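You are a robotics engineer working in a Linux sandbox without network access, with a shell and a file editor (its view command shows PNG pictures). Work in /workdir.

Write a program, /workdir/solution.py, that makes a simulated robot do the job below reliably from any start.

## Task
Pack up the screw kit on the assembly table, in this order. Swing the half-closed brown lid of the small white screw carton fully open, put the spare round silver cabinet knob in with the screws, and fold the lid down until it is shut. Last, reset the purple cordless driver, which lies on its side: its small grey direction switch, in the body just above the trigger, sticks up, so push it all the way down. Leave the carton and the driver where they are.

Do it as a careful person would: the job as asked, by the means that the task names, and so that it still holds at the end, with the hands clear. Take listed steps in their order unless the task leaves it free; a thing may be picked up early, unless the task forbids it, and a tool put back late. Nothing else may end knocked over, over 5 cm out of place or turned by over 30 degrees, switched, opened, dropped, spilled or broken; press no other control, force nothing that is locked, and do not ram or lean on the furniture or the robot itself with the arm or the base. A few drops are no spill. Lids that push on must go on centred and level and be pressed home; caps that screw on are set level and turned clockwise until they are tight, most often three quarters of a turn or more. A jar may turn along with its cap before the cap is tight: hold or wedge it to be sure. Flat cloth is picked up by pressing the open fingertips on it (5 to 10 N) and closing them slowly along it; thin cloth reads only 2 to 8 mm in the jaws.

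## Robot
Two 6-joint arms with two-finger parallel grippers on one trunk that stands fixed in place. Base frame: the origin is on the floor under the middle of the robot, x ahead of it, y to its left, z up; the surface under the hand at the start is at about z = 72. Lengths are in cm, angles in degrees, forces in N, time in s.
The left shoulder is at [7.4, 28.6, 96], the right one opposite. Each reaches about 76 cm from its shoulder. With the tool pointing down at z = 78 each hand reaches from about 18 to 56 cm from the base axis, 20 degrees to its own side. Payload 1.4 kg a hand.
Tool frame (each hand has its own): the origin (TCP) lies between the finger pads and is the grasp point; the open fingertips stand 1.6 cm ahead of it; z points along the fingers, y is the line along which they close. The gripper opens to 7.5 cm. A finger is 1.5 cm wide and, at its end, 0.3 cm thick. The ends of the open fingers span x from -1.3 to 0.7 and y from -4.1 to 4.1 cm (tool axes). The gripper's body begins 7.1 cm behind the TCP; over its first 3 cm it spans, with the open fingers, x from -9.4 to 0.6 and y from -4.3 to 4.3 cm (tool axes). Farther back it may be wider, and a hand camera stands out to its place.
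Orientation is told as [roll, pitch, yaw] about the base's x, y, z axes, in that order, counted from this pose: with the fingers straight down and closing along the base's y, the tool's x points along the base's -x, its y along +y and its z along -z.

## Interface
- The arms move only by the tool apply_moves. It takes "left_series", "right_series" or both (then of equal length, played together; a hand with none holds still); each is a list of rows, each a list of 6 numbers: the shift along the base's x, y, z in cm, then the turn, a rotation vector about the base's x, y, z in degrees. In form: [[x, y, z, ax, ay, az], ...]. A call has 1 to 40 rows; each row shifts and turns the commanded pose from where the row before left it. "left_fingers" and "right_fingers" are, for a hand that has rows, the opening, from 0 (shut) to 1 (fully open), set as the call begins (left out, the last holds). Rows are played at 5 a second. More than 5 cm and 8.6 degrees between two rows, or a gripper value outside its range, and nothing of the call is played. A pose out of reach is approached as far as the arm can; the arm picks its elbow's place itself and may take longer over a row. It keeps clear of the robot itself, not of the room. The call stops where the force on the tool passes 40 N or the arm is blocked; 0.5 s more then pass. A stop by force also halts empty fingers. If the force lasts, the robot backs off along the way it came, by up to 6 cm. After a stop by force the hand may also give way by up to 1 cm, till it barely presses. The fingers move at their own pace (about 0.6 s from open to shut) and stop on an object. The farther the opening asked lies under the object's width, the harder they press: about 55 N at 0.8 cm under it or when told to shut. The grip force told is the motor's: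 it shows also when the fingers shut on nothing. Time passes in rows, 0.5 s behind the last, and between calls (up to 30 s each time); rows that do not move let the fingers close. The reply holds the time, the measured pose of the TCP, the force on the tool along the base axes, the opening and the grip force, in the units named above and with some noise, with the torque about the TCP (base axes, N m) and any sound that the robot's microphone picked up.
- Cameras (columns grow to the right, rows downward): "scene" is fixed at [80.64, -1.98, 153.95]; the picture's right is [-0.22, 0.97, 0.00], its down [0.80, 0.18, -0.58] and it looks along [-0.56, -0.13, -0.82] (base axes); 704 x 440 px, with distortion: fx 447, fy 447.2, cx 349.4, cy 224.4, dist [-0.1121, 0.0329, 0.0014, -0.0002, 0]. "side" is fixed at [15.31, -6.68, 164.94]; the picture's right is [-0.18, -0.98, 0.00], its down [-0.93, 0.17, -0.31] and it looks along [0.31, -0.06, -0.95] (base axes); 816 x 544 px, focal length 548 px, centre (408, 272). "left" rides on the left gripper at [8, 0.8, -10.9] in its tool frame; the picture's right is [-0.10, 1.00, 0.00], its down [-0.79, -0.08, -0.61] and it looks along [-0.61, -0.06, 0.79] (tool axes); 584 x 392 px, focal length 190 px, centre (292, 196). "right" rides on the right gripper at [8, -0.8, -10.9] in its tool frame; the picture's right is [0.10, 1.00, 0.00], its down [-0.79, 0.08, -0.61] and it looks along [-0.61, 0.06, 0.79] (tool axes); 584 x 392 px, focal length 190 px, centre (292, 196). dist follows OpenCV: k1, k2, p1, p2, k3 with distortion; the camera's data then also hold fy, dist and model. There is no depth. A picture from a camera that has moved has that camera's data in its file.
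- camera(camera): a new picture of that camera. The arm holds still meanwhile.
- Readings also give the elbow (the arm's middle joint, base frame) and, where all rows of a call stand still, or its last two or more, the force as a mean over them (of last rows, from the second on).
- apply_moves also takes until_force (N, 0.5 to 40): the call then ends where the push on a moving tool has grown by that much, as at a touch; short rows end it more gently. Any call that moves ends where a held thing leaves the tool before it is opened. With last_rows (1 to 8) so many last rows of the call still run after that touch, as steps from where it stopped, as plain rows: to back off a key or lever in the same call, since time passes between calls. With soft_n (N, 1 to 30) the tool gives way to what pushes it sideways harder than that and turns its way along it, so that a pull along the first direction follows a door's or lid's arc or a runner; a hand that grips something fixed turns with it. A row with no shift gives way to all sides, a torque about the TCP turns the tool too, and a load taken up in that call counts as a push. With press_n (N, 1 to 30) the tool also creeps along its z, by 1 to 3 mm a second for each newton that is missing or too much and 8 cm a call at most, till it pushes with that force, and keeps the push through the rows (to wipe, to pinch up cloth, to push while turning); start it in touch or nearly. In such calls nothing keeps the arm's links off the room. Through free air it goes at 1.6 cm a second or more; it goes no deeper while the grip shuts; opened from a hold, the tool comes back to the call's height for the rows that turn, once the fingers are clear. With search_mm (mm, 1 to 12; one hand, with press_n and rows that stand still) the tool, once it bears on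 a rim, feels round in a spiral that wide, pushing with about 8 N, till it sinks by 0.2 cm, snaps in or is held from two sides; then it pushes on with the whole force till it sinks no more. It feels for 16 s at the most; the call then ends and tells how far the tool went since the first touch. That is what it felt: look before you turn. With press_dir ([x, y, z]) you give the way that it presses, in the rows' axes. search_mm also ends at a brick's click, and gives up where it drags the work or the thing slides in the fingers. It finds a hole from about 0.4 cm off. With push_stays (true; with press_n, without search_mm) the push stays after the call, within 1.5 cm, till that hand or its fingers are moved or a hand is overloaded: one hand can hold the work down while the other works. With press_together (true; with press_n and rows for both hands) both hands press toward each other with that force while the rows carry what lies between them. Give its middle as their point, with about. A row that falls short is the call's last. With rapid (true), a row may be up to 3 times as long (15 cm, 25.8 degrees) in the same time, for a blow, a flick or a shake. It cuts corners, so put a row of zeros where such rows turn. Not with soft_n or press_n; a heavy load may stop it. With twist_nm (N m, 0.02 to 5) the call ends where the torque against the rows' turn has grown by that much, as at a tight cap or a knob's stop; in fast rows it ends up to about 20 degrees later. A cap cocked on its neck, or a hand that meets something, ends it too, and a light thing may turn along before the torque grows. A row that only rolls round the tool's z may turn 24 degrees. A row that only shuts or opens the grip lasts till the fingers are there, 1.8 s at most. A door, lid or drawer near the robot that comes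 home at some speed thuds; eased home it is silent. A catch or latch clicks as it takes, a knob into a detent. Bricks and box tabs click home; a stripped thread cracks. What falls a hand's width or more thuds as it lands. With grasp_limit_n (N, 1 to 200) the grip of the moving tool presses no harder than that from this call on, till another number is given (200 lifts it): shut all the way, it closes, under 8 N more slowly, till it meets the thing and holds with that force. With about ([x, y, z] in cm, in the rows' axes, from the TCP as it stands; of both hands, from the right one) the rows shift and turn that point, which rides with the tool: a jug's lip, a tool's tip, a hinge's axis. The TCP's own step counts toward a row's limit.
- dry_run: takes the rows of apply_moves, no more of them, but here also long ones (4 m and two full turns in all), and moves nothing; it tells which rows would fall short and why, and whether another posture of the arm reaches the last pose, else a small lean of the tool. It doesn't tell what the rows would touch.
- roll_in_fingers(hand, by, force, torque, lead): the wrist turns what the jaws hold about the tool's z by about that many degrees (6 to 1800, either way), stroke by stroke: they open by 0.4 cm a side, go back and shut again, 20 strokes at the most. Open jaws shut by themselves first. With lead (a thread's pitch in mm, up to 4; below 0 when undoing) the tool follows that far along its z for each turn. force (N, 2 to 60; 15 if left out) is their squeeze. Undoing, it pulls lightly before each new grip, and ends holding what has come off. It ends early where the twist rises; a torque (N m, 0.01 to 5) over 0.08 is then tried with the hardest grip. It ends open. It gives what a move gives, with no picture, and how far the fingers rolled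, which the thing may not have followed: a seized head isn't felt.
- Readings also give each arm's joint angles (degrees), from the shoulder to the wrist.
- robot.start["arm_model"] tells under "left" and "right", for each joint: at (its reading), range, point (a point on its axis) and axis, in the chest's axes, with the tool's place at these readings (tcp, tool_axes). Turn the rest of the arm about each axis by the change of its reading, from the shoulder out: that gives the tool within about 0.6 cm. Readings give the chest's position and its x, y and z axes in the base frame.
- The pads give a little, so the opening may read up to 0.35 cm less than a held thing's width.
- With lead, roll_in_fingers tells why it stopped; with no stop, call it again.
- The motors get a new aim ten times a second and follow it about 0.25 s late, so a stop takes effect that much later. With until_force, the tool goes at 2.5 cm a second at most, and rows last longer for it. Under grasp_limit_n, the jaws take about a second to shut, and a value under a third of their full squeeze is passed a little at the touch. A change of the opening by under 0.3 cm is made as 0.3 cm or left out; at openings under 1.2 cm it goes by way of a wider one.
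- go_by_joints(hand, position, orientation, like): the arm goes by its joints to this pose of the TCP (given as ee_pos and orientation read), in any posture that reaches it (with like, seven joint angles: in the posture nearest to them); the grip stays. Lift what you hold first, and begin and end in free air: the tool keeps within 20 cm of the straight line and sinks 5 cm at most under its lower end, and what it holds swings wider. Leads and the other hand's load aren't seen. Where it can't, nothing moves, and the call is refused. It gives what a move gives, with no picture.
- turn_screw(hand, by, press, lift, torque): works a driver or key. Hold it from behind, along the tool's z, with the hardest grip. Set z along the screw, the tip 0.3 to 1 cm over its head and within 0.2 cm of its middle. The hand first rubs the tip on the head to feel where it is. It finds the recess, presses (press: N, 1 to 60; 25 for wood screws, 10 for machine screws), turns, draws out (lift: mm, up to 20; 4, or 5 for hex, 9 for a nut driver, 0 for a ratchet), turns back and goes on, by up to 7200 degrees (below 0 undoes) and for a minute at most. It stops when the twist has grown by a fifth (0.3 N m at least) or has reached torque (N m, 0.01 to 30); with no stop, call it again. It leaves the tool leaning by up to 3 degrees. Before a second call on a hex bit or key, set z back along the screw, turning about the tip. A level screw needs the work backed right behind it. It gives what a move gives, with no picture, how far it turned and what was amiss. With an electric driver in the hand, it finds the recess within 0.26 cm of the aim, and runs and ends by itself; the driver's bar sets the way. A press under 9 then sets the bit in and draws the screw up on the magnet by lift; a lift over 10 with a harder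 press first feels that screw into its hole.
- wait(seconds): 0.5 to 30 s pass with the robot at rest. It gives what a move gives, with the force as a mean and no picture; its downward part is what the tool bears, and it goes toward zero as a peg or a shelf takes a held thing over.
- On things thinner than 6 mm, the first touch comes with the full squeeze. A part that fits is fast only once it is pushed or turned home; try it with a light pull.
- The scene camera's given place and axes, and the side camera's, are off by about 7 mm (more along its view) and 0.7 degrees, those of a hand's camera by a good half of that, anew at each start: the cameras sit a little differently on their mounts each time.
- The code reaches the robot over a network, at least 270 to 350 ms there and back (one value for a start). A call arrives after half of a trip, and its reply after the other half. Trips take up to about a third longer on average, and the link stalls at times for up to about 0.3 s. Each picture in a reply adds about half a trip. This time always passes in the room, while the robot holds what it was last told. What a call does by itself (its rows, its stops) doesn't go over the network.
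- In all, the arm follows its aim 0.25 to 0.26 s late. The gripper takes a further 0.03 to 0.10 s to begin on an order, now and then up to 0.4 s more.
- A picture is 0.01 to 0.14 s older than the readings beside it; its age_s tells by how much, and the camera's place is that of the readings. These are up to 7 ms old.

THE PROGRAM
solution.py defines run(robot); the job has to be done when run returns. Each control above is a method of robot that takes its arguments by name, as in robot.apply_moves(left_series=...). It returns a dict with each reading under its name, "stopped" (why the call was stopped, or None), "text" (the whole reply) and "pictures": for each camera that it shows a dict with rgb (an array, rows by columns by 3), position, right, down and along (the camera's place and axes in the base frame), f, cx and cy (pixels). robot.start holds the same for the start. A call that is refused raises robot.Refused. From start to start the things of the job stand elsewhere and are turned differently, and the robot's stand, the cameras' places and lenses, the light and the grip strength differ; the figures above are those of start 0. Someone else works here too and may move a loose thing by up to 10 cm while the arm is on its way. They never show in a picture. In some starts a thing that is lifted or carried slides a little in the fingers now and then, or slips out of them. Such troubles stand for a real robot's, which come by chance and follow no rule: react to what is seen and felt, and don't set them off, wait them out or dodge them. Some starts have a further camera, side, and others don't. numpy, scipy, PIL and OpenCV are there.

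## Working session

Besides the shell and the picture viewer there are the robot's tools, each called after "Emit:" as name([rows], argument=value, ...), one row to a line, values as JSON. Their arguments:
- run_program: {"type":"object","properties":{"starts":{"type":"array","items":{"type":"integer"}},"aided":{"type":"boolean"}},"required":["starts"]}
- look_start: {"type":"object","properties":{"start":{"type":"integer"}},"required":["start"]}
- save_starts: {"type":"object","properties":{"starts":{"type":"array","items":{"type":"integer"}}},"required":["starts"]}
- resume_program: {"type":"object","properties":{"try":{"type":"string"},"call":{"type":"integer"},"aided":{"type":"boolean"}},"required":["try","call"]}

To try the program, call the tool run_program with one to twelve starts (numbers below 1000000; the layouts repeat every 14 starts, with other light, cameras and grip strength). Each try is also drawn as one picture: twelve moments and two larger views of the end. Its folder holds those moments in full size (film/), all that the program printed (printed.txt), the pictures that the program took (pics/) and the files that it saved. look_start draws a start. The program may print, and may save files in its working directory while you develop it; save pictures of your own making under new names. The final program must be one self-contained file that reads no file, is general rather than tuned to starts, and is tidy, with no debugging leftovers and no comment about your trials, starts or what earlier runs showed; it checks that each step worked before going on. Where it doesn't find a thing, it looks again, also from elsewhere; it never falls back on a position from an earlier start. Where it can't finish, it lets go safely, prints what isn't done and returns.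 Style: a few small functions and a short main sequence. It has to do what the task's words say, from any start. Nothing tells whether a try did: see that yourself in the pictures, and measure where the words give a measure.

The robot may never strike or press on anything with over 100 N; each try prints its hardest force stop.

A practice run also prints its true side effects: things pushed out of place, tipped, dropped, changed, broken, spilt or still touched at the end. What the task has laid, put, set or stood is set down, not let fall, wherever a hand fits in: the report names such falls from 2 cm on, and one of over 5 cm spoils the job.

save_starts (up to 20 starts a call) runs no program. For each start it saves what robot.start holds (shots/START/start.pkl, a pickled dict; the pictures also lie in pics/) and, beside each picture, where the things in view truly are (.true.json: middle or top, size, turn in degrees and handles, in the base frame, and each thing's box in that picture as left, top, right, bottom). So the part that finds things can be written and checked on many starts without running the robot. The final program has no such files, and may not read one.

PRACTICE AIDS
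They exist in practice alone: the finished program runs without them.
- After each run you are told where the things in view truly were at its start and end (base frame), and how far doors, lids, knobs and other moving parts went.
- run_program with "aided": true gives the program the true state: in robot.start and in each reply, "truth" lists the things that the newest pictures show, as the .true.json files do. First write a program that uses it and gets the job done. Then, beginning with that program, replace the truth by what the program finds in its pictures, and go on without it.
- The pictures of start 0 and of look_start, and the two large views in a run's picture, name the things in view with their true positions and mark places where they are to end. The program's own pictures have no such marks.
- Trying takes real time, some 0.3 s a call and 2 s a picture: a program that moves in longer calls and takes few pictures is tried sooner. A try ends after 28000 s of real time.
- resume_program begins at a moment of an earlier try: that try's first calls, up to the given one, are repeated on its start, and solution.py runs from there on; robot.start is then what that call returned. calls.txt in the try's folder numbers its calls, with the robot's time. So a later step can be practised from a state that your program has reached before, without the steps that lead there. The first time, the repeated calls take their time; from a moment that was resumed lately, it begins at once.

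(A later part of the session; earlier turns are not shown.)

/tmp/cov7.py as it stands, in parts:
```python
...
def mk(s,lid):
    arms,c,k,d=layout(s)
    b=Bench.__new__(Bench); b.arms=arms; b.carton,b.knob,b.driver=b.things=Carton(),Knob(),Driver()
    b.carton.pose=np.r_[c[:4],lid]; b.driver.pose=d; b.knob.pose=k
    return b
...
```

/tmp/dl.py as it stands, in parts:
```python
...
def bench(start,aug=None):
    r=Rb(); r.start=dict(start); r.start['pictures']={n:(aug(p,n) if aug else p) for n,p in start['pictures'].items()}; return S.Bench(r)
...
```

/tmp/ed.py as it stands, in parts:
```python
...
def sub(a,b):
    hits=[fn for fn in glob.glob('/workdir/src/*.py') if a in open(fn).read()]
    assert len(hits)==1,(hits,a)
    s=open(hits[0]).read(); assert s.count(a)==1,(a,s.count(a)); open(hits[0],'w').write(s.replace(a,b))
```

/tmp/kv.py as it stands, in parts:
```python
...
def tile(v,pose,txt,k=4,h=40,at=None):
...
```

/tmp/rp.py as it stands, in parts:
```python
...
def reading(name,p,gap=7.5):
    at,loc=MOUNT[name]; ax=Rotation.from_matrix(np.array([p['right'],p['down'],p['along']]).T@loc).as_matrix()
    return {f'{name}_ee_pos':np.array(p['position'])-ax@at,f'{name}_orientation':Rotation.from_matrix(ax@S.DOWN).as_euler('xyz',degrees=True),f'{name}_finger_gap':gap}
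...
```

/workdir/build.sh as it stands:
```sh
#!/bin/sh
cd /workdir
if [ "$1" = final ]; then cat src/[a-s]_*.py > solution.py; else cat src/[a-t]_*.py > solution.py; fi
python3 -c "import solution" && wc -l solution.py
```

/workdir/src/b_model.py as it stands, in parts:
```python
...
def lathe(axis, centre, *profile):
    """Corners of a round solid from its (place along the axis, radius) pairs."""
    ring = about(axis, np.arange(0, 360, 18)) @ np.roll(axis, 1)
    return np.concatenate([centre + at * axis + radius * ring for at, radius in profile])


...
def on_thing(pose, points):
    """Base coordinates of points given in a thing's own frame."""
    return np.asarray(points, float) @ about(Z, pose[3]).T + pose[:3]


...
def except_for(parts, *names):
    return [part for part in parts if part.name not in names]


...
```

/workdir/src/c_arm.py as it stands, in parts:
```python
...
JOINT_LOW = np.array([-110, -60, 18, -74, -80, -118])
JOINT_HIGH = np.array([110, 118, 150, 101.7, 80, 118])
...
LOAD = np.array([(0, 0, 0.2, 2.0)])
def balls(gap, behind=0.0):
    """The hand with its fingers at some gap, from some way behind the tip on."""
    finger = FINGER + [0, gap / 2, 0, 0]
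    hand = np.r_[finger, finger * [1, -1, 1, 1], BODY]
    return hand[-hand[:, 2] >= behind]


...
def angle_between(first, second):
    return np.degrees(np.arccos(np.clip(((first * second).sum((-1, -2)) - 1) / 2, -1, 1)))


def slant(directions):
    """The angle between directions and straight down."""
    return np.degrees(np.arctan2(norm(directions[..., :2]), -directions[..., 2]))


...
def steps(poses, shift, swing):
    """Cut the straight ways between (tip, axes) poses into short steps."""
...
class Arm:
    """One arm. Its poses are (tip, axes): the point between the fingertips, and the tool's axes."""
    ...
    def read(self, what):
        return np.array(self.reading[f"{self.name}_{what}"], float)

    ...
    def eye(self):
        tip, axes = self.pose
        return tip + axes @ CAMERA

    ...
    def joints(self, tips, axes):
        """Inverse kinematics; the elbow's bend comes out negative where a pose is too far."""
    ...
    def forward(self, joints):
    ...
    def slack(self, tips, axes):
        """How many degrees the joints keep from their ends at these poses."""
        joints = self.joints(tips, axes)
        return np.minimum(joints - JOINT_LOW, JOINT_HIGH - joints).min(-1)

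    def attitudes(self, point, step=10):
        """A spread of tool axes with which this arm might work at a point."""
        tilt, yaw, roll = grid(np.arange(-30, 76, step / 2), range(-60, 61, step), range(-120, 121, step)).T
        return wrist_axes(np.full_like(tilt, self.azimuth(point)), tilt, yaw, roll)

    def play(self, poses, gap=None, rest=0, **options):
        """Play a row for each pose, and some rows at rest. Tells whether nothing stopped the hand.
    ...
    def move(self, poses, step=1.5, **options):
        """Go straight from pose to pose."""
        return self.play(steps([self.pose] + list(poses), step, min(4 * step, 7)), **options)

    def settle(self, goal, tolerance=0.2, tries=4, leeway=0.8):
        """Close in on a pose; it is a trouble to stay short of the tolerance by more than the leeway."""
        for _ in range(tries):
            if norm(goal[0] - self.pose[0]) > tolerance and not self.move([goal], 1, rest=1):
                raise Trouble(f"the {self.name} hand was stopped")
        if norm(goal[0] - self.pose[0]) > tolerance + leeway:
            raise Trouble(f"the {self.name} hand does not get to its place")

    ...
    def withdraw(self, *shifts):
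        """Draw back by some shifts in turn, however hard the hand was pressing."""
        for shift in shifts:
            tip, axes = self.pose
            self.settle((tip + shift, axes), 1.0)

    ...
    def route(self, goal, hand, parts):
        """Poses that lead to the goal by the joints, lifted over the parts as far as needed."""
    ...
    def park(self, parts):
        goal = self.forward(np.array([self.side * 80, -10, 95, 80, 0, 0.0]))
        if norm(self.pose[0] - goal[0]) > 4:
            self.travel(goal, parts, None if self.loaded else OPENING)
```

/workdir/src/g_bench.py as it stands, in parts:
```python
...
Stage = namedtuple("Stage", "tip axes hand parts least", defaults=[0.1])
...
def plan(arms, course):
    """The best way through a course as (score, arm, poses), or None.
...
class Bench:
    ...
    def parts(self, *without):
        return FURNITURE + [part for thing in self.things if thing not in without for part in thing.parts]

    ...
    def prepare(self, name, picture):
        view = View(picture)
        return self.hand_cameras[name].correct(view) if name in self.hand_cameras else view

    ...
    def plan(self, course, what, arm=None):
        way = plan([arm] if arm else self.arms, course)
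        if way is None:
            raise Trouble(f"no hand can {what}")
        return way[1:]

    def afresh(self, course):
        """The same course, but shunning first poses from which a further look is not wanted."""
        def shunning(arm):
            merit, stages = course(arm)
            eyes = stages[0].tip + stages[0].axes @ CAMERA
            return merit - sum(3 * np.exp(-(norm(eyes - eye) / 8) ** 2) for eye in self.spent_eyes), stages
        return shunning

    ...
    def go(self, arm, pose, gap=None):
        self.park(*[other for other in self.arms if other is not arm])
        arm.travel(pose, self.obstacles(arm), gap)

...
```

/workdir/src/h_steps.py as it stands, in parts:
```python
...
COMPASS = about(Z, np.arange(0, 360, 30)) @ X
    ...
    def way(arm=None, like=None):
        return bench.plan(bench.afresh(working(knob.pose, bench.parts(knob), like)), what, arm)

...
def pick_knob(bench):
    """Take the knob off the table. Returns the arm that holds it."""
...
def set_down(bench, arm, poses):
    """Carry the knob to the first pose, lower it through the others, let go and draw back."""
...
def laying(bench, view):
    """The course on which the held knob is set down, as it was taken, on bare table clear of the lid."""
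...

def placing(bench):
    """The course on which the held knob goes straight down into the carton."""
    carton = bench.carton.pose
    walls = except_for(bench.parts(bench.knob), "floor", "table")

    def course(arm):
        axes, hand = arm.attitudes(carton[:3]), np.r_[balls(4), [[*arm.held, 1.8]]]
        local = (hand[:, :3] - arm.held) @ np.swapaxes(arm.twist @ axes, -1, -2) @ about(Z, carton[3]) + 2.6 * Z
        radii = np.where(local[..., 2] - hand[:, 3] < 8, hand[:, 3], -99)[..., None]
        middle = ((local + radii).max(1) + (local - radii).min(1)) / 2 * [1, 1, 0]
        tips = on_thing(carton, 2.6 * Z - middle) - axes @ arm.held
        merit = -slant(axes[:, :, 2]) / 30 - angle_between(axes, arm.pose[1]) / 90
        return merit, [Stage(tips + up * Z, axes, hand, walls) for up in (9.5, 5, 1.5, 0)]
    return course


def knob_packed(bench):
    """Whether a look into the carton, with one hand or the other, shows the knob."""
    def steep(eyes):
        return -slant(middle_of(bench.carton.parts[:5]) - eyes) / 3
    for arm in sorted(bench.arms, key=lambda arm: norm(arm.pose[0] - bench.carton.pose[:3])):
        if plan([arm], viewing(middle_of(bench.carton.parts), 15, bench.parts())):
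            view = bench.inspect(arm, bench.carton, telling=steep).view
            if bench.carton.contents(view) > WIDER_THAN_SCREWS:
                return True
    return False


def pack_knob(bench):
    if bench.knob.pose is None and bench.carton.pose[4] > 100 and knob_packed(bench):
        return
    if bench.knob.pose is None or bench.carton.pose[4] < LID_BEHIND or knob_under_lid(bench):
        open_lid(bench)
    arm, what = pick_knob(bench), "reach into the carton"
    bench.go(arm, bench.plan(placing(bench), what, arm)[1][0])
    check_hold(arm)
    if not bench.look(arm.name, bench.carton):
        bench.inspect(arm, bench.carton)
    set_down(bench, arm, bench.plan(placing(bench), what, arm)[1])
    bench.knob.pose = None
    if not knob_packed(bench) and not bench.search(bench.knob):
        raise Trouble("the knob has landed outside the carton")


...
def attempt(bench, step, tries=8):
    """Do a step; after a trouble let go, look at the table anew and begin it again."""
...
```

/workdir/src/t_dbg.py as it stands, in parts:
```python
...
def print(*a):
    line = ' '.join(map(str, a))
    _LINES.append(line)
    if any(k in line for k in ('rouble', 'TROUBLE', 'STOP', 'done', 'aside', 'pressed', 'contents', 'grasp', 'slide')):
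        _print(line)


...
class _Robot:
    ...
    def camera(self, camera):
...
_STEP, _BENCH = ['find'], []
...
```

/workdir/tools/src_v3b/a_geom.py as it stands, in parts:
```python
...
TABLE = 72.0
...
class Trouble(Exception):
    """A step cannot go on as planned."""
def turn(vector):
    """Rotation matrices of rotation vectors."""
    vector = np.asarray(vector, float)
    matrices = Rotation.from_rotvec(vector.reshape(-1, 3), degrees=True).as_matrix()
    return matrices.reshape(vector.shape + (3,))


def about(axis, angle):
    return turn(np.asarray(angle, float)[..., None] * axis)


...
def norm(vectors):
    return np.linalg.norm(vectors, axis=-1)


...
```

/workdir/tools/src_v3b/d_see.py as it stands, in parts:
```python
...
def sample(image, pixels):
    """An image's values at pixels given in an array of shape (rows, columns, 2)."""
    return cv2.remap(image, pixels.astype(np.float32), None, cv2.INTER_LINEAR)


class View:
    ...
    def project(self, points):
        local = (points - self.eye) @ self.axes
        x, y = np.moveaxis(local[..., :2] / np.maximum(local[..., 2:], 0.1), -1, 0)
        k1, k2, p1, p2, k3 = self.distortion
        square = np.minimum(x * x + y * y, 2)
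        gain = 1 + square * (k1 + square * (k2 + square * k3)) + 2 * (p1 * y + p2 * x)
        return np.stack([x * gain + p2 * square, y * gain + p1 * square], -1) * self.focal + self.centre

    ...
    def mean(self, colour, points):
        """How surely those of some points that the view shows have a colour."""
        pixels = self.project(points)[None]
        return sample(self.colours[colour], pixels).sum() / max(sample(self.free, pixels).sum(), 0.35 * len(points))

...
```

```bash
cd /tmp && cat ed.py && cat > e5.py <<'E'
from ed import sub
sub('''            if self.reading["stopped"]:
                return False
        return True
''', '''            if self.reading["stopped"] or "out of reach" in self.reading["text"]:
                break
        return not self.reading["stopped"]
''')
sub('''norm(aim - self.pose[0]) > 1.8:''', '''norm(aim - self.pose[0]) > max(short, 1.8):''')
sub('''            tips, axes = self.forward(np.clip(joints, JOINT_LOW + 3 * raised, JOINT_HIGH - 3 * raised))
''', '''            tips, axes = self.forward(np.clip(joints, JOINT_LOW + spare, JOINT_HIGH - spare))
''')
sub('''        best = (-np.inf, None)
        for lift, fold, wait''', '''        spare, best = raised * [3, 3, 15, 3, 3, 3], (-np.inf, None)
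        for lift, fold, wait''')
sub('''        """Go through the air to the goal."""
        hand = np.r_[balls(max(self.gap, gap or 0)), LOAD[:self.loaded]]
        poses, kept = self.route(goal, hand, parts), [self.pose]
        for pose, after in zip(poses[1:], poses[2:]):
            swing = np.abs(self.joints(*after) - self.joints(*kept[-1])).max()
            if swing > 7 or len(steps([kept[-1], after], 3, 7)) > 1:
                kept.append(pose)
        if not self.play(steps(kept + [goal], 3, 7), gap, rest=2) or norm(self.pose[0] - goal[0]) > 4:
            raise Trouble(f"the {self.name} hand was held up on its way")
''', '''        """Go through the air to the goal, setting out anew where the end of the arm's reach cuts the way short."""
        hand = np.r_[balls(max(self.gap, gap or 0)), LOAD[:self.loaded]]
        for _ in range(3):
            poses, kept = self.route(goal, hand, parts), [self.pose]
            for pose, after in zip(poses[1:], poses[2:]):
                swing = np.abs(self.joints(*after) - self.joints(*kept[-1])).max()
                if swing > 7 or len(steps([kept[-1], after], 3, 7)) > 1:
                    kept.append(pose)
            if not self.play(steps(kept + [goal], 3, 7), gap, rest=2):
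                break
            if norm(self.pose[0] - goal[0]) < 4 and angle_between(self.pose[1], goal[1]) < 15:
                return
        raise Trouble(f"the {self.name} hand was held up on its way")
''')
sub('''    arm.move([(tip + 1.5 * Z, axes), (poses[0][0] + Z, axes)], 1)
''', '''    arm.withdraw(1.5 * Z, poses[0][0] - tip)
''')
sub('''    arm.settle(poses[0], 0.5, 2)
    for pose in poses[1:]:''', '''    arm.settle(poses[0], 0.5, 2, leeway=1.4)
    for pose in poses[1:]:''')
# the last overview
sub('''        self.spent_eyes = []  #''', '''        self.last_views = {}
        self.spent_eyes = []  #''')
sub('''        view = self.prepare(name, self.robot.camera(camera=name)["pictures"][name])
''', '''        view = self.last_views[name] = self.prepare(name, self.robot.camera(camera=name)["pictures"][name])
''')
sub('''    def viewpoints(self):''', '''    def overlook(self):
        """Take a picture of the whole table with the hands out of the way."""
        self.park()
        self.view("scene")

    def bareness(self, spots):
        """How surely the last picture of the whole table shows it bare round each of some spots."""
        view, patch = self.last_views["scene"], lathe(Z, 0, (0, 2), (0, 4), (0, 6))
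        return sample(view.colours["table"], view.project(spots[:, None] + patch)).mean(1)

    def viewpoints(self):''')
sub('''def bareness(view, spots):
    """How surely the view shows bare table round each of some spots."""
    return sample(view.colours["table"], view.project(spots[:, None] + lathe(Z, 0, (0, 2), (0, 4), (0, 6)))).mean(1)


''', '')
sub('''    bench.park()
    view = bench.view("scene")
    for ahead in COMPASS:''', '''    bench.overlook()
    for ahead in COMPASS:''')
sub('5 * bareness(view, there[None, :3])[0]', '5 * bench.bareness(there[None, :3])[0]')
sub('def laying(bench, view):', 'def laying(bench):')
sub('6 * bareness(view, spots)', '6 * bench.bareness(spots)')
sub('''    bench.park()
    view = bench.view("scene")
    arm = pick_knob(bench)
    set_down(bench, arm, bench.plan(laying(bench, view), "set the knob aside", arm)[1])
''', '''    bench.overlook()
    arm = pick_knob(bench)
    set_down(bench, arm, bench.plan(laying(bench), "set the knob aside", arm)[1])
''')
sub('''    """Put back whatever a hand holds, and take both hands out of the way."""
    for arm in bench.arms:
        if arm.pose[0][2] < TABLE + 11:
            arm.move([(arm.pose[0] + min(TABLE + 11 - arm.pose[0][2], 6) * Z, arm.pose[1])])
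        if arm.loaded and arm.gap > 0.6:
            tip, axes = arm.taken_at
            set_down(bench, arm, [(tip - back * axes[:, 2], axes) for back in (5, 1.5, 0)])
''', '''    """Set down whatever a hand holds, elsewhere than where it failed, and take both hands out of the way."""
    for arm in bench.arms:
        tip, axes = arm.pose
        arm.settle((tip + np.clip(TABLE + 11 - tip[2], 0, 6) * Z, axes), 1.0, leeway=np.inf)
        if arm.loaded and arm.gap > 0.6:
            bench.spent_eyes.append(arm.eye)
            set_down(bench, arm, bench.plan(bench.afresh(laying(bench)), "set the knob down", arm)[1])
''')
sub('attempt(bench, let_go, 1)', 'attempt(bench, let_go, 4)')
sub('''    """The course on which the held knob goes straight down into the carton."""''',
    '''    """The course on which the held knob goes straight down into the carton, as deep as the hand fits in."""''')
sub('''        axes, hand = arm.attitudes(carton[:3]), np.r_[balls(4), [[*arm.held, 1.8]]]
        local = (hand[:, :3] - arm.held) @ np.swapaxes(arm.twist @ axes, -1, -2) @ about(Z, carton[3]) + 2.6 * Z
''', '''        axes, hand = arm.attitudes(carton[:3], 5), np.r_[balls(4), [[*arm.held, 1.8]]]
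        axes = axes[(arm.slack(carton[:3] + 5 * Z, axes) > -10) & (slant(axes[:, :, 2]) < 55)]
        depth, axes = np.repeat(RELEASE_HEIGHTS, len(axes))[:, None] * Z, np.tile(axes, (len(RELEASE_HEIGHTS), 1, 1))
        local = (hand[:, :3] - arm.held) @ np.swapaxes(arm.twist @ axes, -1, -2) @ about(Z, carton[3]) + depth[:, None]
'''.replace('depth', 'above'))
sub('on_thing(carton, 2.6 * Z - middle)', 'on_thing(carton, above - middle)')
sub('''        merit = -slant(axes[:, :, 2]) / 30 - angle_between(axes, arm.pose[1]) / 90
''', '''        merit = -slant(axes[:, :, 2]) / 30 - angle_between(axes, arm.pose[1]) / 90 - 6 * above[:, 2]
''')
sub('''SLIDE = 3.0
''', '''RELEASE_HEIGHTS = (2.6, 3.6, 4.8)  # Of the knob's middle over the table, in the carton.
SLIDE = 3.0
''')
E
python3 e5.py && cd /workdir && ./build.sh final && cd /tmp && sed -i 's/^S.bareness=.*/S.Bench.bareness=lambda b,s: np.ones(len(s))/' cov7.py && cat > /tmp/pl2.py <<'E'
from cov7 import *
import time
def job(a):
    s,d=a
    b=mk(s,170); b.carton.pose[:2]+=d; out=f'{s%14:2} {d} '
    rng=np.random.default_rng(s); t=time.process_time()
    for arm in b.arms:
        out+=f' | {arm.name[0]} d{norm(arm.base[:2]-b.carton.pose[:2]):.0f}'
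        arm.held=np.array([-.35,0,-1.])
        for k in range(4):
            arm.twist=turn(rng.normal(0,2.5,3)*(k>0))
            p=plan([arm],placing(b))
            if p:
                tip,axes=p[2][-1]; h=(tip+axes@arm.held)[2]-72
                out+=f' {p[0]+6*h:.0f}@{h:.1f}/{slant(axes[:,2]):.0f}'
            else: out+=' NONE'
        arm.twist=np.eye(3); arm.held=None
    return out+f' {(time.process_time()-t)/8:.1f}s'
if __name__=='__main__':
    with Pool(2) as p:
        for r in p.map(job,[(313,(0,0)),(317,(0,0)),(331,(0,0)),(331,(2,0)),(331,(4,0)),(309,(0,0)),(311,(0,0)),(321,(0,0))]): print(r,flush=True)
E
time python3 pl2.py
```

```text
import re,glob
def sub(a,b):
    hits=[fn for fn in glob.glob('/workdir/src/*.py') if a in open(fn).read()]
    assert len(hits)==1,(hits,a)
    s=open(hits[0]).read(); assert s.count(a)==1,(a,s.count(a)); open(hits[0],'w').write(s.replace(a,b))
1540 solution.py
 5 (0, 0)  | l d56 -6@2.6/22 -3@3.6/25 -5@2.6/25 -4@2.6/25 | r d44 -2@2.6/6 -2@2.6/6 -2@2.6/18 -2@2.6/11 4.8s
 9 (0, 0)  | l d57 -5@2.6/25 -5@2.6/25 -3@3.6/25 -4@3.6/29 | r d59 -5@2.6/30 -5@2.6/30 -4@3.6/31 -4@2.6/28 3.2s
 9 (0, 0)  | l d57 -5@2.6/25 -3@3.6/25 -4@3.6/29 -3@3.6/25 | r d59 -5@2.6/30 -4@2.6/29 -5@2.6/30 -5@2.6/30 3.3s
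 9 (2, 0)  | l d59 -4@3.6/33 -5@3.6/30 -6@3.6/31 -4@3.6/33 | r d61 -4@3.6/34 -5@2.6/34 -4@3.6/35 -3@4.8/40 3.0s
 9 (4, 0)  | l d61 -3@4.8/36 -4@4.8/38 -4@4.8/38 -3@4.8/36 | r d63 -4@4.8/42 -4@4.8/43 -4@4.8/42 -5@4.8/39 2.7s
 1 (0, 0)  | l d53 -3@2.6/17 -4@2.6/18 -3@2.6/17 -3@2.6/28 | r d57 -3@2.6/23 -3@2.6/22 -3@2.6/22 -3@2.6/25 3.6s
 3 (0, 0)  | l d57 -5@2.6/23 -6@2.6/25 -5@2.6/25 -6@2.6/22 | r d41 -2@2.6/6 -2@2.6/6 -2@2.6/6 -2@2.6/18 5.1s
13 (0, 0)  | l d41 -2@2.6/6 -2@2.6/20 -2@2.6/5 -2@2.6/20 | r d43 -2@2.6/5 -2@2.6/5 -2@2.6/5 -2@2.6/22 4.7s
real	2m11.210s
user	3m59.038s
sys	0m5.944s
```

```bash
cd /tmp && cat > e6.py <<'E'
from ed import sub
s=open('/workdir/src/h_steps.py').read()
a=s.index('def placing(bench):'); b=s.index('def knob_packed(bench):')
s=s[:a]+'''def placing(bench, height):
    """The course on which the held knob goes straight down into the carton, its middle to some height."""
    carton = bench.carton.pose
    walls = except_for(bench.parts(bench.knob), "floor", "table")

    def course(arm):
        axes, hand = arm.attitudes(carton[:3], 5), np.r_[balls(4), [[*arm.held, 1.8]]]
        axes = axes[(arm.slack(carton[:3] + 5 * Z, axes) > -10) & (slant(axes[:, :, 2]) < 50)]
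        local = (hand[:, :3] - arm.held) @ np.swapaxes(arm.twist @ axes, -1, -2) @ about(Z, carton[3]) + height * Z
        radii = np.where(local[..., 2] - hand[:, 3] < 8, hand[:, 3], -99)[..., None]
        middle = ((local + radii).max(1) + (local - radii).min(1)) / 2 * [1, 1, 0]
        tips = on_thing(carton, height * Z - middle) - axes @ arm.held
        merit = -slant(axes[:, :, 2]) / 30 - angle_between(axes, arm.pose[1]) / 90
        return merit, [Stage(tips + up * Z, axes, hand, walls) for up in (9.5, 5, 1.5, 0)]
    return course


def way_into_carton(bench, arm):
    """The poses that bring the held knob as near to the screws as the hand fits in."""
    for height in (2.6, 3.6, 4.8):
        way = plan([arm], placing(bench, height))
        if way:
            return way[2]
    raise Trouble(f"the {arm.name} hand cannot reach into the carton")


'''+s[b:]
open('/workdir/src/h_steps.py','w').write(s)
sub('''RELEASE_HEIGHTS = (2.6, 3.6, 4.8)  # Of the knob's middle over the table, in the carton.
''','')
sub('''    arm, what = pick_knob(bench), "reach into the carton"
    bench.go(arm, bench.plan(placing(bench), what, arm)[1][0])
''','''    arm = pick_knob(bench)
    bench.go(arm, way_into_carton(bench, arm)[0])
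''')
sub('''    set_down(bench, arm, bench.plan(placing(bench), what, arm)[1])
''','''    set_down(bench, arm, way_into_carton(bench, arm))
''')
E
python3 e6.py && cd /workdir && ./build.sh final && cd /tmp && python3 - <<'E'
s=open('/tmp/pl2.py').read()
s=s.replace("p=plan([arm],placing(b))","p=(0,0,way_into_carton(b,arm))").replace("{p[0]+6*h:.0f}@","")
open('/tmp/pl2.py','w').write(s)
E
time python3 pl2.py; cd /workdir && ./build.sh
```

```text
1547 solution.py
 5 (0, 0)  | l d56 2.6/22 3.6/25 2.6/25 2.6/25 | r d44 2.6/6 2.6/6 2.6/18 2.6/11 3.8s
 9 (0, 0)  | l d57 2.6/25 2.6/25 3.6/25 3.6/29 | r d59 2.6/30 2.6/30 3.6/31 2.6/28 2.1s
 9 (0, 0)  | l d57 2.6/25 3.6/25 3.6/29 3.6/25 | r d59 2.6/30 2.6/29 2.6/30 2.6/30 2.2s
 9 (2, 0)  | l d59 3.6/33 3.6/30 3.6/31 3.6/33 | r d61 3.6/34 2.6/34 3.6/35 4.8/40 2.0s
 9 (4, 0)  | l d61 4.8/36 4.8/38 4.8/38 4.8/36 | r d63 4.8/42 4.8/43 4.8/42 4.8/39 1.7s
 1 (0, 0)  | l d53 2.6/17 2.6/18 2.6/17 2.6/28 | r d57 2.6/23 2.6/22 2.6/22 2.6/25 2.4s
 3 (0, 0)  | l d57 2.6/23 2.6/25 2.6/25 2.6/22 | r d41 2.6/6 2.6/6 2.6/6 2.6/18 3.7s
13 (0, 0)  | l d41 2.6/6 2.6/20 2.6/5 2.6/20 | r d43 2.6/5 2.6/5 2.6/5 2.6/22 3.4s
1796 solution.py
real	1m40.559s
user	2m51.459s
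sys	0m0.673s
```

```bash
cd /tmp && python3 - <<'E'
from ed import sub
sub('''        axes, hand = arm.attitudes(carton[:3], 5), np.r_[balls(4), [[*arm.held, 1.8]]]
        axes = axes[(arm.slack(carton[:3] + 5 * Z, axes) > -10) & (slant(axes[:, :, 2]) < 50)]
''','''        axes, hand = arm.attitudes(carton[:3]), np.r_[balls(4), [[*arm.held, 1.8]]]
''')
E
cd /workdir && ./build.sh final && cd /tmp && time python3 pl2.py; cd /workdir && ./build.sh
```

```text
1546 solution.py
 5 (0, 0)  | l d56 3.6/25 3.6/25 2.6/22 3.6/27 | r d44 2.6/10 2.6/14 2.6/14 2.6/18 1.0s
 9 (0, 0)  | l d57 3.6/25 2.6/22 3.6/25 3.6/27 | r d59 2.6/31 2.6/30 3.6/31 2.6/30 1.0s
 9 (0, 0)  | l d57 3.6/25 3.6/25 3.6/27 3.6/25 | r d59 2.6/31 2.6/31 2.6/31 3.6/30 1.2s
 9 (2, 0)  | l d59 3.6/31 4.8/31 4.8/31 3.6/31 | r d61 3.6/35 3.6/35 3.6/35 4.8/36 1.3s
 9 (4, 0)  | l d61 4.8/35 4.8/35 4.8/36 4.8/40 | r d63 4.8/41 4.8/41 4.8/41 4.8/40 1.3s
 1 (0, 0)  | l d53 2.6/10 2.6/18 2.6/22 2.6/22 | r d57 2.6/25 2.6/25 2.6/25 2.6/25 0.8s
 3 (0, 0)  | l d57 3.6/25 2.6/22 2.6/27 2.6/22 | r d41 2.6/10 2.6/10 2.6/11 2.6/18 1.1s
13 (0, 0)  | l d41 2.6/14 2.6/20 2.6/10 2.6/20 | r d43 2.6/15 2.6/5 2.6/5 2.6/20 0.5s
1795 solution.py
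real	0m43.414s
user	1m5.774s
sys	0m0.474s
```

```bash
cd /tmp && python3 - <<'E'
from ed import sub
sub('''        axes, hand = arm.attitudes(carton[:3]), np.r_[balls(4), [[*arm.held, 1.8]]]
''','''        axes, hand = arm.attitudes(carton[:3], step), np.r_[balls(4), [[*arm.held, 1.8]]]
        axes = axes[(arm.slack(carton[:3] + 5 * Z, axes) > -10) & (slant(axes[:, :, 2]) < 50)]
''')
sub('def placing(bench, height):','def placing(bench, height, step):')
sub('''    for height in (2.6, 3.6, 4.8):
        way = plan([arm], placing(bench, height))
''','''    for height, step in ((2.6, 10), (2.6, 5), (3.6, 5), (4.8, 5)):
        way = plan([arm], placing(bench, height, step))
''')
E
cd /workdir && ./build.sh final && cd /tmp && time python3 pl2.py; cd /workdir && ./build.sh
```

```text
1547 solution.py
 5 (0, 0)  | l d56 2.6/22 3.6/25 2.6/22 2.6/25 | r d44 2.6/10 2.6/14 2.6/14 2.6/18 1.6s
 9 (0, 0)  | l d57 2.6/25 2.6/22 3.6/25 3.6/29 | r d59 2.6/31 2.6/30 3.6/31 2.6/30 1.6s
 9 (0, 0)  | l d57 2.6/25 3.6/25 3.6/29 3.6/25 | r d59 2.6/31 2.6/31 2.6/31 2.6/30 2.0s
 9 (2, 0)  | l d59 3.6/33 3.6/30 3.6/31 3.6/33 | r d61 3.6/34 2.6/34 3.6/35 4.8/40 2.2s
 9 (4, 0)  | l d61 4.8/36 4.8/38 4.8/38 4.8/36 | r d63 4.8/42 4.8/43 4.8/42 4.8/39 1.9s
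 1 (0, 0)  | l d53 2.6/10 2.6/18 2.6/22 2.6/22 | r d57 2.6/25 2.6/25 2.6/25 2.6/25 0.3s
 3 (0, 0)  | l d57 2.6/23 2.6/22 2.6/27 2.6/22 | r d41 2.6/10 2.6/10 2.6/11 2.6/18 0.8s
13 (0, 0)  | l d41 2.6/14 2.6/20 2.6/10 2.6/20 | r d43 2.6/15 2.6/5 2.6/5 2.6/20 0.5s
1796 solution.py
real	0m56.192s
user	1m27.277s
sys	0m0.424s
```

Emit:
run_program(starts=[275,285,331,313], aided=true)

```text
start 275: the program ran to its end; ended at 343 s after 111 calls; force stops 0; side effects: none; picture: runs/085_start275/film.png
truly, at the start (base frame, cm): carton lid middle [55.8, 2.9, 83.1], turned to 39.8 degrees (shut 0.0, open 170.0); cabinet knob middle [66.5, 9.6, 73.3], turned 90.0 degrees; open screw carton middle [55.9, 2.1, 75.7], turned 95.0 degrees; cordless driver direction switch middle [62.2, -16.0, 75.5], slid to 0.8 (shut 0.0, open 0.8); carcass screw middle [53.9, 1.1, 72.8], turned 96.0 degrees; carcass screw middle [55.6, 3.4, 72.8], turned 93.0 degrees; carcass screw middle [58.1, 1.3, 72.8], turned 100.0 degrees; carcass screw middle [60.2, 3.4, 72.8], turned 102.0 degrees
truly, at the end (base frame, cm): carton lid middle [56.3, 0.6, 79.6], turned to -0.0 degrees (shut 0.0, open 170.0); cabinet knob middle [59.4, 0.8, 74.2], turned -81.0 degrees; open screw carton middle [56.3, 1.1, 75.7], turned 96.0 degrees; cordless driver direction switch middle [62.2, -16.1, 74.7], slid to -0.0 (shut 0.0, open 0.8)
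truly, parts that move: carton lid turns from 0 (shut) to 170 (open) degrees: 39.8 at the start, -0 to 170 on the way, -0 at the end; cordless driver direction switch slides from 0 (shut) to 8 (open) mm: 8 at the start, -0 to 8 on the way, -0 at the end; cordless driver trigger slides from 0 (shut) to 8 (open) mm: -0 at the start, -0 to -0 on the way, -0 at the end; cordless driver chuck turns from 0 (shut) to 360 (open) degrees: -0 at the start, -0 to -0 on the way, -0 at the end
move_knob_aside 10.6
   grasp left gap 5.2 bank -0.28 slant 36 [ -9.  82.  22.  49. -24. 111.]
   grasp left gap 5.1 bank -0.05 slant 18 [  4.  73.  31.  68. -16. 106.]
   contents 1.34
   pressed [ 0.15  0.07 -0.07] [-1.  0. 13.]
All done.

start 285: the program ran to its end; ended at 276 s after 87 calls; force stops 0; side effects: none; picture: runs/085_start285/film.png
truly, at the start (base frame, cm): carton lid middle [45.6, -9.6, 83.1], turned to 39.8 degrees (shut 0.0, open 170.0); cabinet knob middle [57.6, 3.2, 73.3], turned -168.0 degrees; open screw carton middle [45.5, -10.4, 75.7], turned 84.0 degrees; cordless driver direction switch middle [62.2, -16.0, 75.5], slid to 0.8 (shut 0.0, open 0.8); carcass screw middle [41.1, -11.3, 72.8], turned 90.0 degrees; carcass screw middle [43.4, -11.0, 72.8], turned 86.0 degrees; carcass screw middle [47.5, -11.6, 72.8], turned 90.0 degrees; carcass screw middle [45.5, -9.1, 72.8], turned 82.0 degrees; carcass screw middle [50.0, -10.0, 72.8], turned 91.0 degrees; battery pack middle [59.0, -29.8, 75.7], turned -18.0 degrees; cordless driver middle [63.4, -19.2, 75.2], turned -18.0 degrees; cordless driver trigger middle [64.4, -18.4, 75.1], slid to -0.0 (shut 0.0, open 0.8); battery release button middle [64.5, -31.8, 75.7], turned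 to -0.0 degrees (shut 0.0, open 10.0)
truly, at the end (base frame, cm): carton lid middle [45.5, -11.3, 79.6], turned to -0.0 degrees (shut 0.0, open 170.0); cabinet knob middle [49.4, -13.1, 74.0], turned -21.0 degrees; open screw carton middle [45.6, -10.9, 75.7], turned 84.0 degrees; cordless driver direction switch middle [62.2, -16.1, 74.7], slid to -0.0 (shut 0.0, open 0.8)
truly, parts that move: carton lid turns from 0 (shut) to 170 (open) degrees: 39.8 at the start, -0 to 170 on the way, -0 at the end; cordless driver direction switch slides from 0 (shut) to 8 (open) mm: 8 at the start, -0 to 8 on the way, -0 at the end; cordless driver trigger slides from 0 (shut) to 8 (open) mm: -0 at the start, -0 to -0 on the way, -0 at the end; battery release button turns from 0 (shut) to 10 (open) degrees: -0 at the start, -0 to -0 on the way, -0 at the end; cordless driver chuck turns from 0 (shut) to 360 (open) degrees: -0 at the start, -0 to -0 on the way, -0 at the end
   grasp left gap 5.2 bank -0.02 slant 29 [-16.  81.  23.  67. -27. 108.]
   contents 1.00
   pressed [ 0.02  0.1  -0.  ] [ 0. -0. 12.]
All done.

start 331: the program ran to its end; ended at 337 s after 114 calls; force stops 0; side effects: none; picture: runs/085_start331/film.png
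truly, at the start (base frame, cm): carton lid middle [55.8, 2.9, 83.1], turned to 39.8 degrees (shut 0.0, open 170.0); cabinet knob middle [66.5, 9.6, 73.3], turned 90.0 degrees; open screw carton middle [55.9, 2.1, 75.7], turned 95.0 degrees; cordless driver direction switch middle [62.2, -16.0, 75.5], slid to 0.8 (shut 0.0, open 0.8); carcass screw middle [51.7, 0.4, 72.8], turned 101.0 degrees; carcass screw middle [53.9, 1.1, 72.8], turned 96.0 degrees; carcass screw middle [55.6, 3.4, 72.8], turned 93.0 degrees; battery pack middle [59.0, -29.7, 75.7], turned -18.0 degrees; cordless driver middle [63.5, -19.2, 75.2], turned -18.0 degrees; carcass screw middle [58.1, 1.3, 72.8], turned 100.0 degrees; cordless driver trigger middle [64.4, -18.3, 75.1], slid to -0.0 (shut 0.0, open 0.8)
truly, at the end (base frame, cm): carton lid middle [55.9, 0.5, 79.6], turned to -0.0 degrees (shut 0.0, open 170.0); cabinet knob middle [58.5, 0.7, 73.7], turned -97.0 degrees; open screw carton middle [55.8, 1.0, 75.7], turned 97.0 degrees; cordless driver direction switch middle [62.2, -16.0, 74.7], slid to -0.0 (shut 0.0, open 0.8)
truly, parts that move: carton lid turns from 0 (shut) to 170 (open) degrees: 39.8 at the start, -0 to 170 on the way, -0 at the end; cordless driver direction switch slides from 0 (shut) to 8 (open) mm: 8 at the start, -0 to 8 on the way, -0 at the end; cordless driver trigger slides from 0 (shut) to 8 (open) mm: -0 at the start, -0 to -0 on the way, -0 at the end; cordless driver chuck turns from 0 (shut) to 360 (open) degrees: -0 at the start, -0 to -0 on the way, -0 at the end; battery release button turns from 0 (shut) to 10 (open) degrees: -0 at the start, -0 to -0 on the way, -0 at the end
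move_knob_aside 11.3
   grasp left gap 5.2 bank -0.29 slant 31 [-11.  80.  23.  52. -19. 112.]
   grasp left gap 5.1 bank -0.05 slant 18 [  3.  73.  30.  68. -16. 106.]
   contents 1.40
   pressed [-0.03 -0.02  0.1 ] [-6. -2. 13.]
All done.

start 313: the program ran to its end; ended at 266 s after 86 calls; force stops 0; side effects: none; picture: runs/085_start313/film.png
truly, at the start (base frame, cm): carton lid middle [45.6, -9.6, 83.1], turned to 39.8 degrees (shut 0.0, open 170.0); cabinet knob middle [57.6, 3.2, 73.3], turned -168.0 degrees; open screw carton middle [45.5, -10.4, 75.7], turned 84.0 degrees; cordless driver direction switch middle [62.2, -16.0, 75.5], slid to 0.8 (shut 0.0, open 0.8); carcass screw middle [41.1, -11.3, 72.8], turned 90.0 degrees; carcass screw middle [43.4, -11.0, 72.8], turned 86.0 degrees; carcass screw middle [45.5, -9.1, 72.8], turned 82.0 degrees; carcass screw middle [47.5, -11.6, 72.8], turned 90.0 degrees; carcass screw middle [50.0, -10.0, 72.8], turned 91.0 degrees; battery pack middle [59.0, -29.8, 75.7], turned -18.0 degrees; cordless driver middle [63.4, -19.2, 75.2], turned -18.0 degrees; cordless driver trigger middle [64.4, -18.4, 75.1], slid to -0.0 (shut 0.0, open 0.8)
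truly, at the end (base frame, cm): carton lid middle [45.4, -11.4, 79.6], turned to -0.0 degrees (shut 0.0, open 170.0); cabinet knob middle [45.7, -14.1, 74.0], turned 10.0 degrees; open screw carton middle [45.5, -11.0, 75.7], turned 84.0 degrees; cordless driver direction switch middle [62.2, -16.1, 74.7], slid to -0.0 (shut 0.0, open 0.8)
truly, parts that move: carton lid turns from 0 (shut) to 170 (open) degrees: 39.8 at the start, -0 to 170 on the way, -0 at the end; cordless driver direction switch slides from 0 (shut) to 8 (open) mm: 8 at the start, -0 to 8 on the way, -0 at the end; cordless driver trigger slides from 0 (shut) to 8 (open) mm: -0 at the start, -0 to -0 on the way, -0 at the end; battery release button turns from 0 (shut) to 10 (open) degrees: -0 at the start, -0 to -0 on the way, -0 at the end; cordless driver chuck turns from 0 (shut) to 360 (open) degrees: -0 at the start, -0 to -0 on the way, -0 at the end
   grasp left gap 5.2 bank -0.06 slant 30 [-16.  77.  31.  60. -28. 108.]
   contents 1.52
   pressed [ 0.06  0.03 -0.07] [-2. -2. 12.]
All done.
```

```bash
cd /workdir && cat >> src/t_dbg.py <<'E'


_FAULTS = ['pick', 'bottom']
_way, _settle = way_into_carton, Arm.settle


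def way_into_carton(bench, arm):
    if _FAULTS[:1] == ['pick']:
        _FAULTS.pop(0)
        raise Trouble('injected after the pick')
    return _way(bench, arm)


def _new_settle(self, goal, tolerance=0.2, tries=4, leeway=0.8):
    _settle(self, goal, tolerance, tries, leeway)
    if _FAULTS[:1] == ['bottom'] and _STEP[-2:] == ['pack_knob', 'set_down'] and tries == 1:
        _FAULTS.pop(0)
        raise Trouble('injected in the carton')


Arm.settle = _new_settle
E
./build.sh
```

```text
1817 solution.py
```

Emit:
run_program(starts=[309,317,313,312,314], aided=true)

```text
start 309: the program ran to its end; ended at 405 s after 145 calls; force stops 0; side effects: none; picture: runs/086_start309/film.png
truly, at the start (base frame, cm): carton lid middle [51.9, 4.5, 83.1], turned to 39.8 degrees (shut 0.0, open 170.0); cabinet knob middle [69.2, -0.9, 73.3], turned -121.0 degrees; open screw carton middle [51.8, 3.7, 75.7], turned 80.0 degrees; cordless driver direction switch middle [67.2, -16.0, 75.5], slid to 0.8 (shut 0.0, open 0.8); carcass screw middle [47.4, 3.1, 72.8], turned 87.0 degrees; carcass screw middle [53.7, 2.4, 72.8], turned 86.0 degrees; carcass screw middle [56.3, 3.9, 72.8], turned 87.0 degrees; battery pack middle [64.0, -29.7, 75.7], turned -18.0 degrees
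truly, at the end (base frame, cm): carton lid middle [51.7, 2.7, 79.6], turned to -0.0 degrees (shut 0.0, open 170.0); cabinet knob middle [52.8, 3.5, 74.1], turned -71.0 degrees; open screw carton middle [51.7, 3.1, 75.7], turned 83.0 degrees; cordless driver direction switch middle [67.7, -15.9, 74.7], slid to -0.0 (shut 0.0, open 0.8)
truly, parts that move: carton lid turns from 0 (shut) to 170 (open) degrees: 39.8 at the start, -0 to 170 on the way, -0 at the end; cordless driver direction switch slides from 0 (shut) to 8 (open) mm: 8 at the start, -0 to 8 on the way, -0 at the end; cordless driver trigger slides from 0 (shut) to 8 (open) mm: -0 at the start, -0 to -0 on the way, -0 at the end; cordless driver chuck turns from 0 (shut) to 360 (open) degrees: -0 at the start, -0 to -0 on the way, -0 at the end; battery release button turns from 0 (shut) to 10 (open) degrees: -0 at the start, -0 to -0 on the way, -0 at the end
   grasp right gap 5.1 bank 0.21 slant 55 [ 24.  83.  22.  19.   1. -14.]
Trouble: injected after the pick.
   grasp right gap 5.1 bank 0.00 slant 0 [  20.   67.   39.   74.   -0. -106.]
  STOP right None | ["right hand out of reach, approached as far as the arm can: row 26 (row 26: the arm can't take that pose from this posture; short by 0.9 cm and 3.0 degrees)"]
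Trouble: injected in the carton.
   grasp right gap 5.1 bank -0.00 slant 2 [36. 50. 73. 55. -0.  5.]
   contents 1.34
   pressed [ 0.66  0.48 -0.2 ] [-0. -0. 11.]
All done.

start 317: the program ran to its end; ended at 684 s after 223 calls; force stops 0; side effects: none; picture: runs/086_start317/film.png
truly, at the start (base frame, cm): carton lid middle [55.8, 2.9, 83.1], turned to 39.8 degrees (shut 0.0, open 170.0); cabinet knob middle [66.5, 9.6, 73.3], turned 90.0 degrees; open screw carton middle [55.9, 2.1, 75.7], turned 95.0 degrees; cordless driver direction switch middle [62.2, -16.0, 75.5], slid to 0.8 (shut 0.0, open 0.8); carcass screw middle [51.7, 0.4, 72.8], turned 101.0 degrees; carcass screw middle [53.9, 1.1, 72.8], turned 96.0 degrees; battery pack middle [59.0, -29.7, 75.7], turned -18.0 degrees; cordless driver middle [63.5, -19.2, 75.2], turned -18.0 degrees; carcass screw middle [58.1, 1.3, 72.8], turned 100.0 degrees; cordless driver trigger middle [64.4, -18.3, 75.1], slid to -0.0 (shut 0.0, open 0.8)
truly, at the end (base frame, cm): carton lid middle [56.5, 1.1, 79.6], turned to -0.0 degrees (shut 0.0, open 170.0); cabinet knob middle [59.1, 2.3, 73.7], turned 84.0 degrees; open screw carton middle [56.5, 1.6, 75.7], turned 97.0 degrees; cordless driver direction switch middle [62.2, -16.0, 74.7], slid to -0.0 (shut 0.0, open 0.8)
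truly, parts that move: carton lid turns from 0 (shut) to 170 (open) degrees: 39.8 at the start, -0 to 170 on the way, -0 at the end; cordless driver direction switch slides from 0 (shut) to 8 (open) mm: 8 at the start, -0 to 8 on the way, -0 at the end; cordless driver trigger slides from 0 (shut) to 8 (open) mm: -0 at the start, -0 to -0 on the way, -0 at the end; cordless driver chuck turns from 0 (shut) to 360 (open) degrees: -0 at the start, -0 to -0 on the way, -0 at the end; battery release button turns from 0 (shut) to 10 (open) degrees: -0 at the start, -0 to -0 on the way, -0 at the end
move_knob_aside 11.0
   grasp left gap 5.2 bank -0.29 slant 31 [-11.  80.  23.  52. -19. 112.]
  STOP left stopped in row 5 (left hand): the held thing left the tool; the commanded pose is now the measured one | []
Trouble: the left hand was stopped.
move_knob_aside 114.6
   grasp left gap 5.2 bank -0.25 slant 34 [ -9.  77.  30.  49. -24. 111.]
   grasp left gap 5.1 bank -0.01 slant 11 [  0.  74.  26.  76. -11. 108.]
  STOP left stopped in row 5 (left hand): the held thing left the tool; the commanded pose is now the measured one | []
Trouble: the left hand was stopped.
  STOP left None | ['left hand out of reach, approached as far as the arm can: row 2 (row 2: joint 4 at its end (1 is at the shoulder); short by 0.9 cm and 1.0 degrees)']
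   contents 0.40
   contents 0.40
   grasp left gap 5.2 bank -0.04 slant 7 [ -1.  71.  33.  72.  -5. 109.]
Trouble: injected after the pick.
   grasp left gap 5.3 bank 0.00 slant 0 [ -2.  57.  59.  64.  -0. -56.]
Trouble: injected in the carton.
   grasp left gap 5.1 bank 0.00 slant 0 [ -2.  68.  36.  75.  -0. -61.]
   contents 1.26
   pressed [ 0.06  0.12 -0.09] [-6. -1. 14.]
All done.

start 313: the program ran to its end; ended at 439 s after 144 calls; force stops 0; side effects: none; picture: runs/086_start313/film.png
truly, at the start (base frame, cm): carton lid middle [45.6, -9.6, 83.1], turned to 39.8 degrees (shut 0.0, open 170.0); cabinet knob middle [57.6, 3.2, 73.3], turned -168.0 degrees; open screw carton middle [45.5, -10.4, 75.7], turned 84.0 degrees; cordless driver direction switch middle [62.2, -16.0, 75.5], slid to 0.8 (shut 0.0, open 0.8); carcass screw middle [41.1, -11.3, 72.8], turned 90.0 degrees; carcass screw middle [43.4, -11.0, 72.8], turned 86.0 degrees; carcass screw middle [45.5, -9.1, 72.8], turned 82.0 degrees; carcass screw middle [47.5, -11.6, 72.8], turned 90.0 degrees; carcass screw middle [50.0, -10.0, 72.8], turned 91.0 degrees; battery pack middle [59.0, -29.8, 75.7], turned -18.0 degrees; cordless driver middle [63.4, -19.2, 75.2], turned -18.0 degrees; cordless driver trigger middle [64.4, -18.4, 75.1], slid to -0.0 (shut 0.0, open 0.8)
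truly, at the end (base frame, cm): carton lid middle [45.3, -11.0, 79.6], turned to -0.0 degrees (shut 0.0, open 170.0); cabinet knob middle [48.5, -13.5, 73.7], turned 153.0 degrees; open screw carton middle [45.4, -10.6, 75.7], turned 84.0 degrees; cordless driver direction switch middle [62.1, -16.1, 74.7], slid to -0.0 (shut 0.0, open 0.8)
truly, parts that move: carton lid turns from 0 (shut) to 170 (open) degrees: 39.8 at the start, -0 to 170 on the way, -0 at the end; cordless driver direction switch slides from 0 (shut) to 8 (open) mm: 8 at the start, -0 to 8 on the way, -0 at the end; cordless driver trigger slides from 0 (shut) to 8 (open) mm: -0 at the start, -0 to -0 on the way, -0 at the end; battery release button turns from 0 (shut) to 10 (open) degrees: -0 at the start, -0 to -0 on the way, -0 at the end; cordless driver chuck turns from 0 (shut) to 360 (open) degrees: -0 at the start, -0 to -0 on the way, -0 at the end
   grasp left gap 5.2 bank -0.06 slant 30 [-16.  77.  31.  60. -28. 108.]
Trouble: injected after the pick.
   grasp left gap 5.1 bank 0.00 slant 0 [-17.  71.  31.  77.  -0.  47.]
Trouble: injected in the carton.
  STOP left stopped in row 17 (left hand): the held thing left the tool; the commanded pose is now the measured one | []
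Trouble: the left hand was held up on its way.
   contents 0.40
   contents 0.40
   grasp left gap 5.4 bank 0.00 slant 0 [-15.  66.  43.  72.  -0. -90.]
   contents 1.52
   pressed [ 0.12  0.05 -0.19] [-0.  1. 12.]
All done.

start 312: the program ran to its end; ended at 401 s after 157 calls; force stops 0; side effects: none; picture: runs/086_start312/film.png
truly, at the start (base frame, cm): carton lid middle [40.6, 1.4, 83.1], turned to 39.8 degrees (shut 0.0, open 170.0); cabinet knob middle [48.4, 13.1, 73.3], turned -68.0 degrees; open screw carton middle [40.2, 0.7, 75.7], turned 61.0 degrees; cordless driver direction switch middle [62.2, -16.0, 75.5], slid to 0.8 (shut 0.0, open 0.8); carcass screw middle [35.8, 1.6, 72.8], turned 67.0 degrees; carcass screw middle [38.0, 0.9, 72.8], turned 63.0 degrees; carcass screw middle [41.6, -1.2, 72.8], turned 67.0 degrees; carcass screw middle [40.7, 2.0, 72.8], turned 59.0 degrees; carcass screw middle [44.5, -0.6, 72.8], turned 68.0 degrees; battery pack middle [59.0, -29.8, 75.7], turned -18.0 degrees; cordless driver middle [63.4, -19.2, 75.2], turned -18.0 degrees; cordless driver trigger middle [64.4, -18.4, 75.1], slid to -0.0 (shut 0.0, open 0.8)
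truly, at the end (base frame, cm): carton lid middle [40.1, 0.3, 79.6], turned to -0.0 degrees (shut 0.0, open 170.0); cabinet knob middle [39.0, 0.5, 74.4], turned -45.0 degrees; open screw carton middle [40.3, 0.7, 75.7], turned 61.0 degrees; cordless driver direction switch middle [62.2, -16.1, 74.7], slid to -0.0 (shut 0.0, open 0.8)
truly, parts that move: carton lid turns from 0 (shut) to 170 (open) degrees: 39.8 at the start, -0 to 169.6 on the way, -0 at the end; cordless driver direction switch slides from 0 (shut) to 8 (open) mm: 8 at the start, -0 to 8 on the way, -0 at the end; cordless driver trigger slides from 0 (shut) to 8 (open) mm: -0 at the start, -0 to -0 on the way, -0 at the end; cordless driver chuck turns from 0 (shut) to 360 (open) degrees: -0 at the start, -0 to -0 on the way, -0 at the end; battery release button turns from 0 (shut) to 10 (open) degrees: -0 at the start, -0 to -0 on the way, -0 at the end
move_knob_aside 10.6
   grasp left gap 5.2 bank 0.00 slant 0 [-23.  64.  46.  70.  -0. -18.]
   grasp left gap 5.2 bank 0.00 slant 0 [-13.  70.  34.  76.  -0. -23.]
Trouble: injected after the pick.
   grasp left gap 5.2 bank 0.00 slant 0 [ -7.  49.  77.  54.  -0. -27.]
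Trouble: injected in the carton.
   grasp left gap 5.2 bank 0.00 slant 0 [ -7.  33. 106.  41.  -0.  -9.]
   contents 1.41
   pressed [-0.08 -0.01 -0.1 ] [-1. -1. 13.]
All done.

start 314: the program ran to its end; ended at 442 s after 155 calls; force stops 0; side effects: none; picture: runs/086_start314/film.png
truly, at the start (base frame, cm): carton lid middle [41.9, 11.8, 83.1], turned to 39.8 degrees (shut 0.0, open 170.0); cabinet knob middle [63.7, -2.5, 73.3], turned -17.0 degrees; open screw carton middle [41.6, 12.5, 75.7], turned -65.0 degrees; cordless driver direction switch middle [62.2, -16.0, 75.5], slid to 0.8 (shut 0.0, open 0.8); carcass screw middle [39.3, 12.5, 72.8], turned -59.0 degrees; carcass screw middle [42.3, 11.4, 72.8], turned -67.0 degrees; carcass screw middle [43.1, 14.2, 72.8], turned -63.0 degrees; carcass screw middle [44.9, 15.5, 72.8], turned -58.0 degrees; battery pack middle [59.0, -29.8, 75.7], turned -18.0 degrees; cordless driver middle [63.4, -19.2, 75.2], turned -18.0 degrees; cordless driver trigger middle [64.4, -18.4, 75.1], slid to -0.0 (shut 0.0, open 0.8)
truly, at the end (base frame, cm): carton lid middle [41.7, 12.8, 79.6], turned to -0.0 degrees (shut 0.0, open 170.0); cabinet knob middle [42.7, 12.9, 73.7], turned 39.0 degrees; open screw carton middle [41.9, 12.4, 75.7], turned -67.0 degrees; cordless driver direction switch middle [62.2, -16.1, 74.7], slid to -0.0 (shut 0.0, open 0.8)
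truly, parts that move: carton lid turns from 0 (shut) to 170 (open) degrees: 39.8 at the start, -0 to 170 on the way, -0 at the end; cordless driver direction switch slides from 0 (shut) to 8 (open) mm: 8 at the start, -0 to 8 on the way, -0 at the end; cordless driver trigger slides from 0 (shut) to 8 (open) mm: -0 at the start, -0 to -0 on the way, -0 at the end; cordless driver chuck turns from 0 (shut) to 360 (open) degrees: -0 at the start, -0 to -0 on the way, -0 at the end; battery release button turns from 0 (shut) to 10 (open) degrees: -0 at the start, -0 to -0 on the way, -0 at the end
   grasp right gap 5.2 bank 0.00 slant 40 [26. 75. 29. 36.  0.  0.]
Trouble: injected after the pick.
   grasp right gap 5.1 bank 0.00 slant 0 [  22.   64.   45.   71.   -0. -111.]
Trouble: injected in the carton.
   grasp right gap 5.2 bank 0.00 slant 0 [32. 43. 88. 49. -0. 36.]
   contents 1.40
   pressed [-0.04  0.02 -0.25] [-0. -0. 11.]
All done.
```

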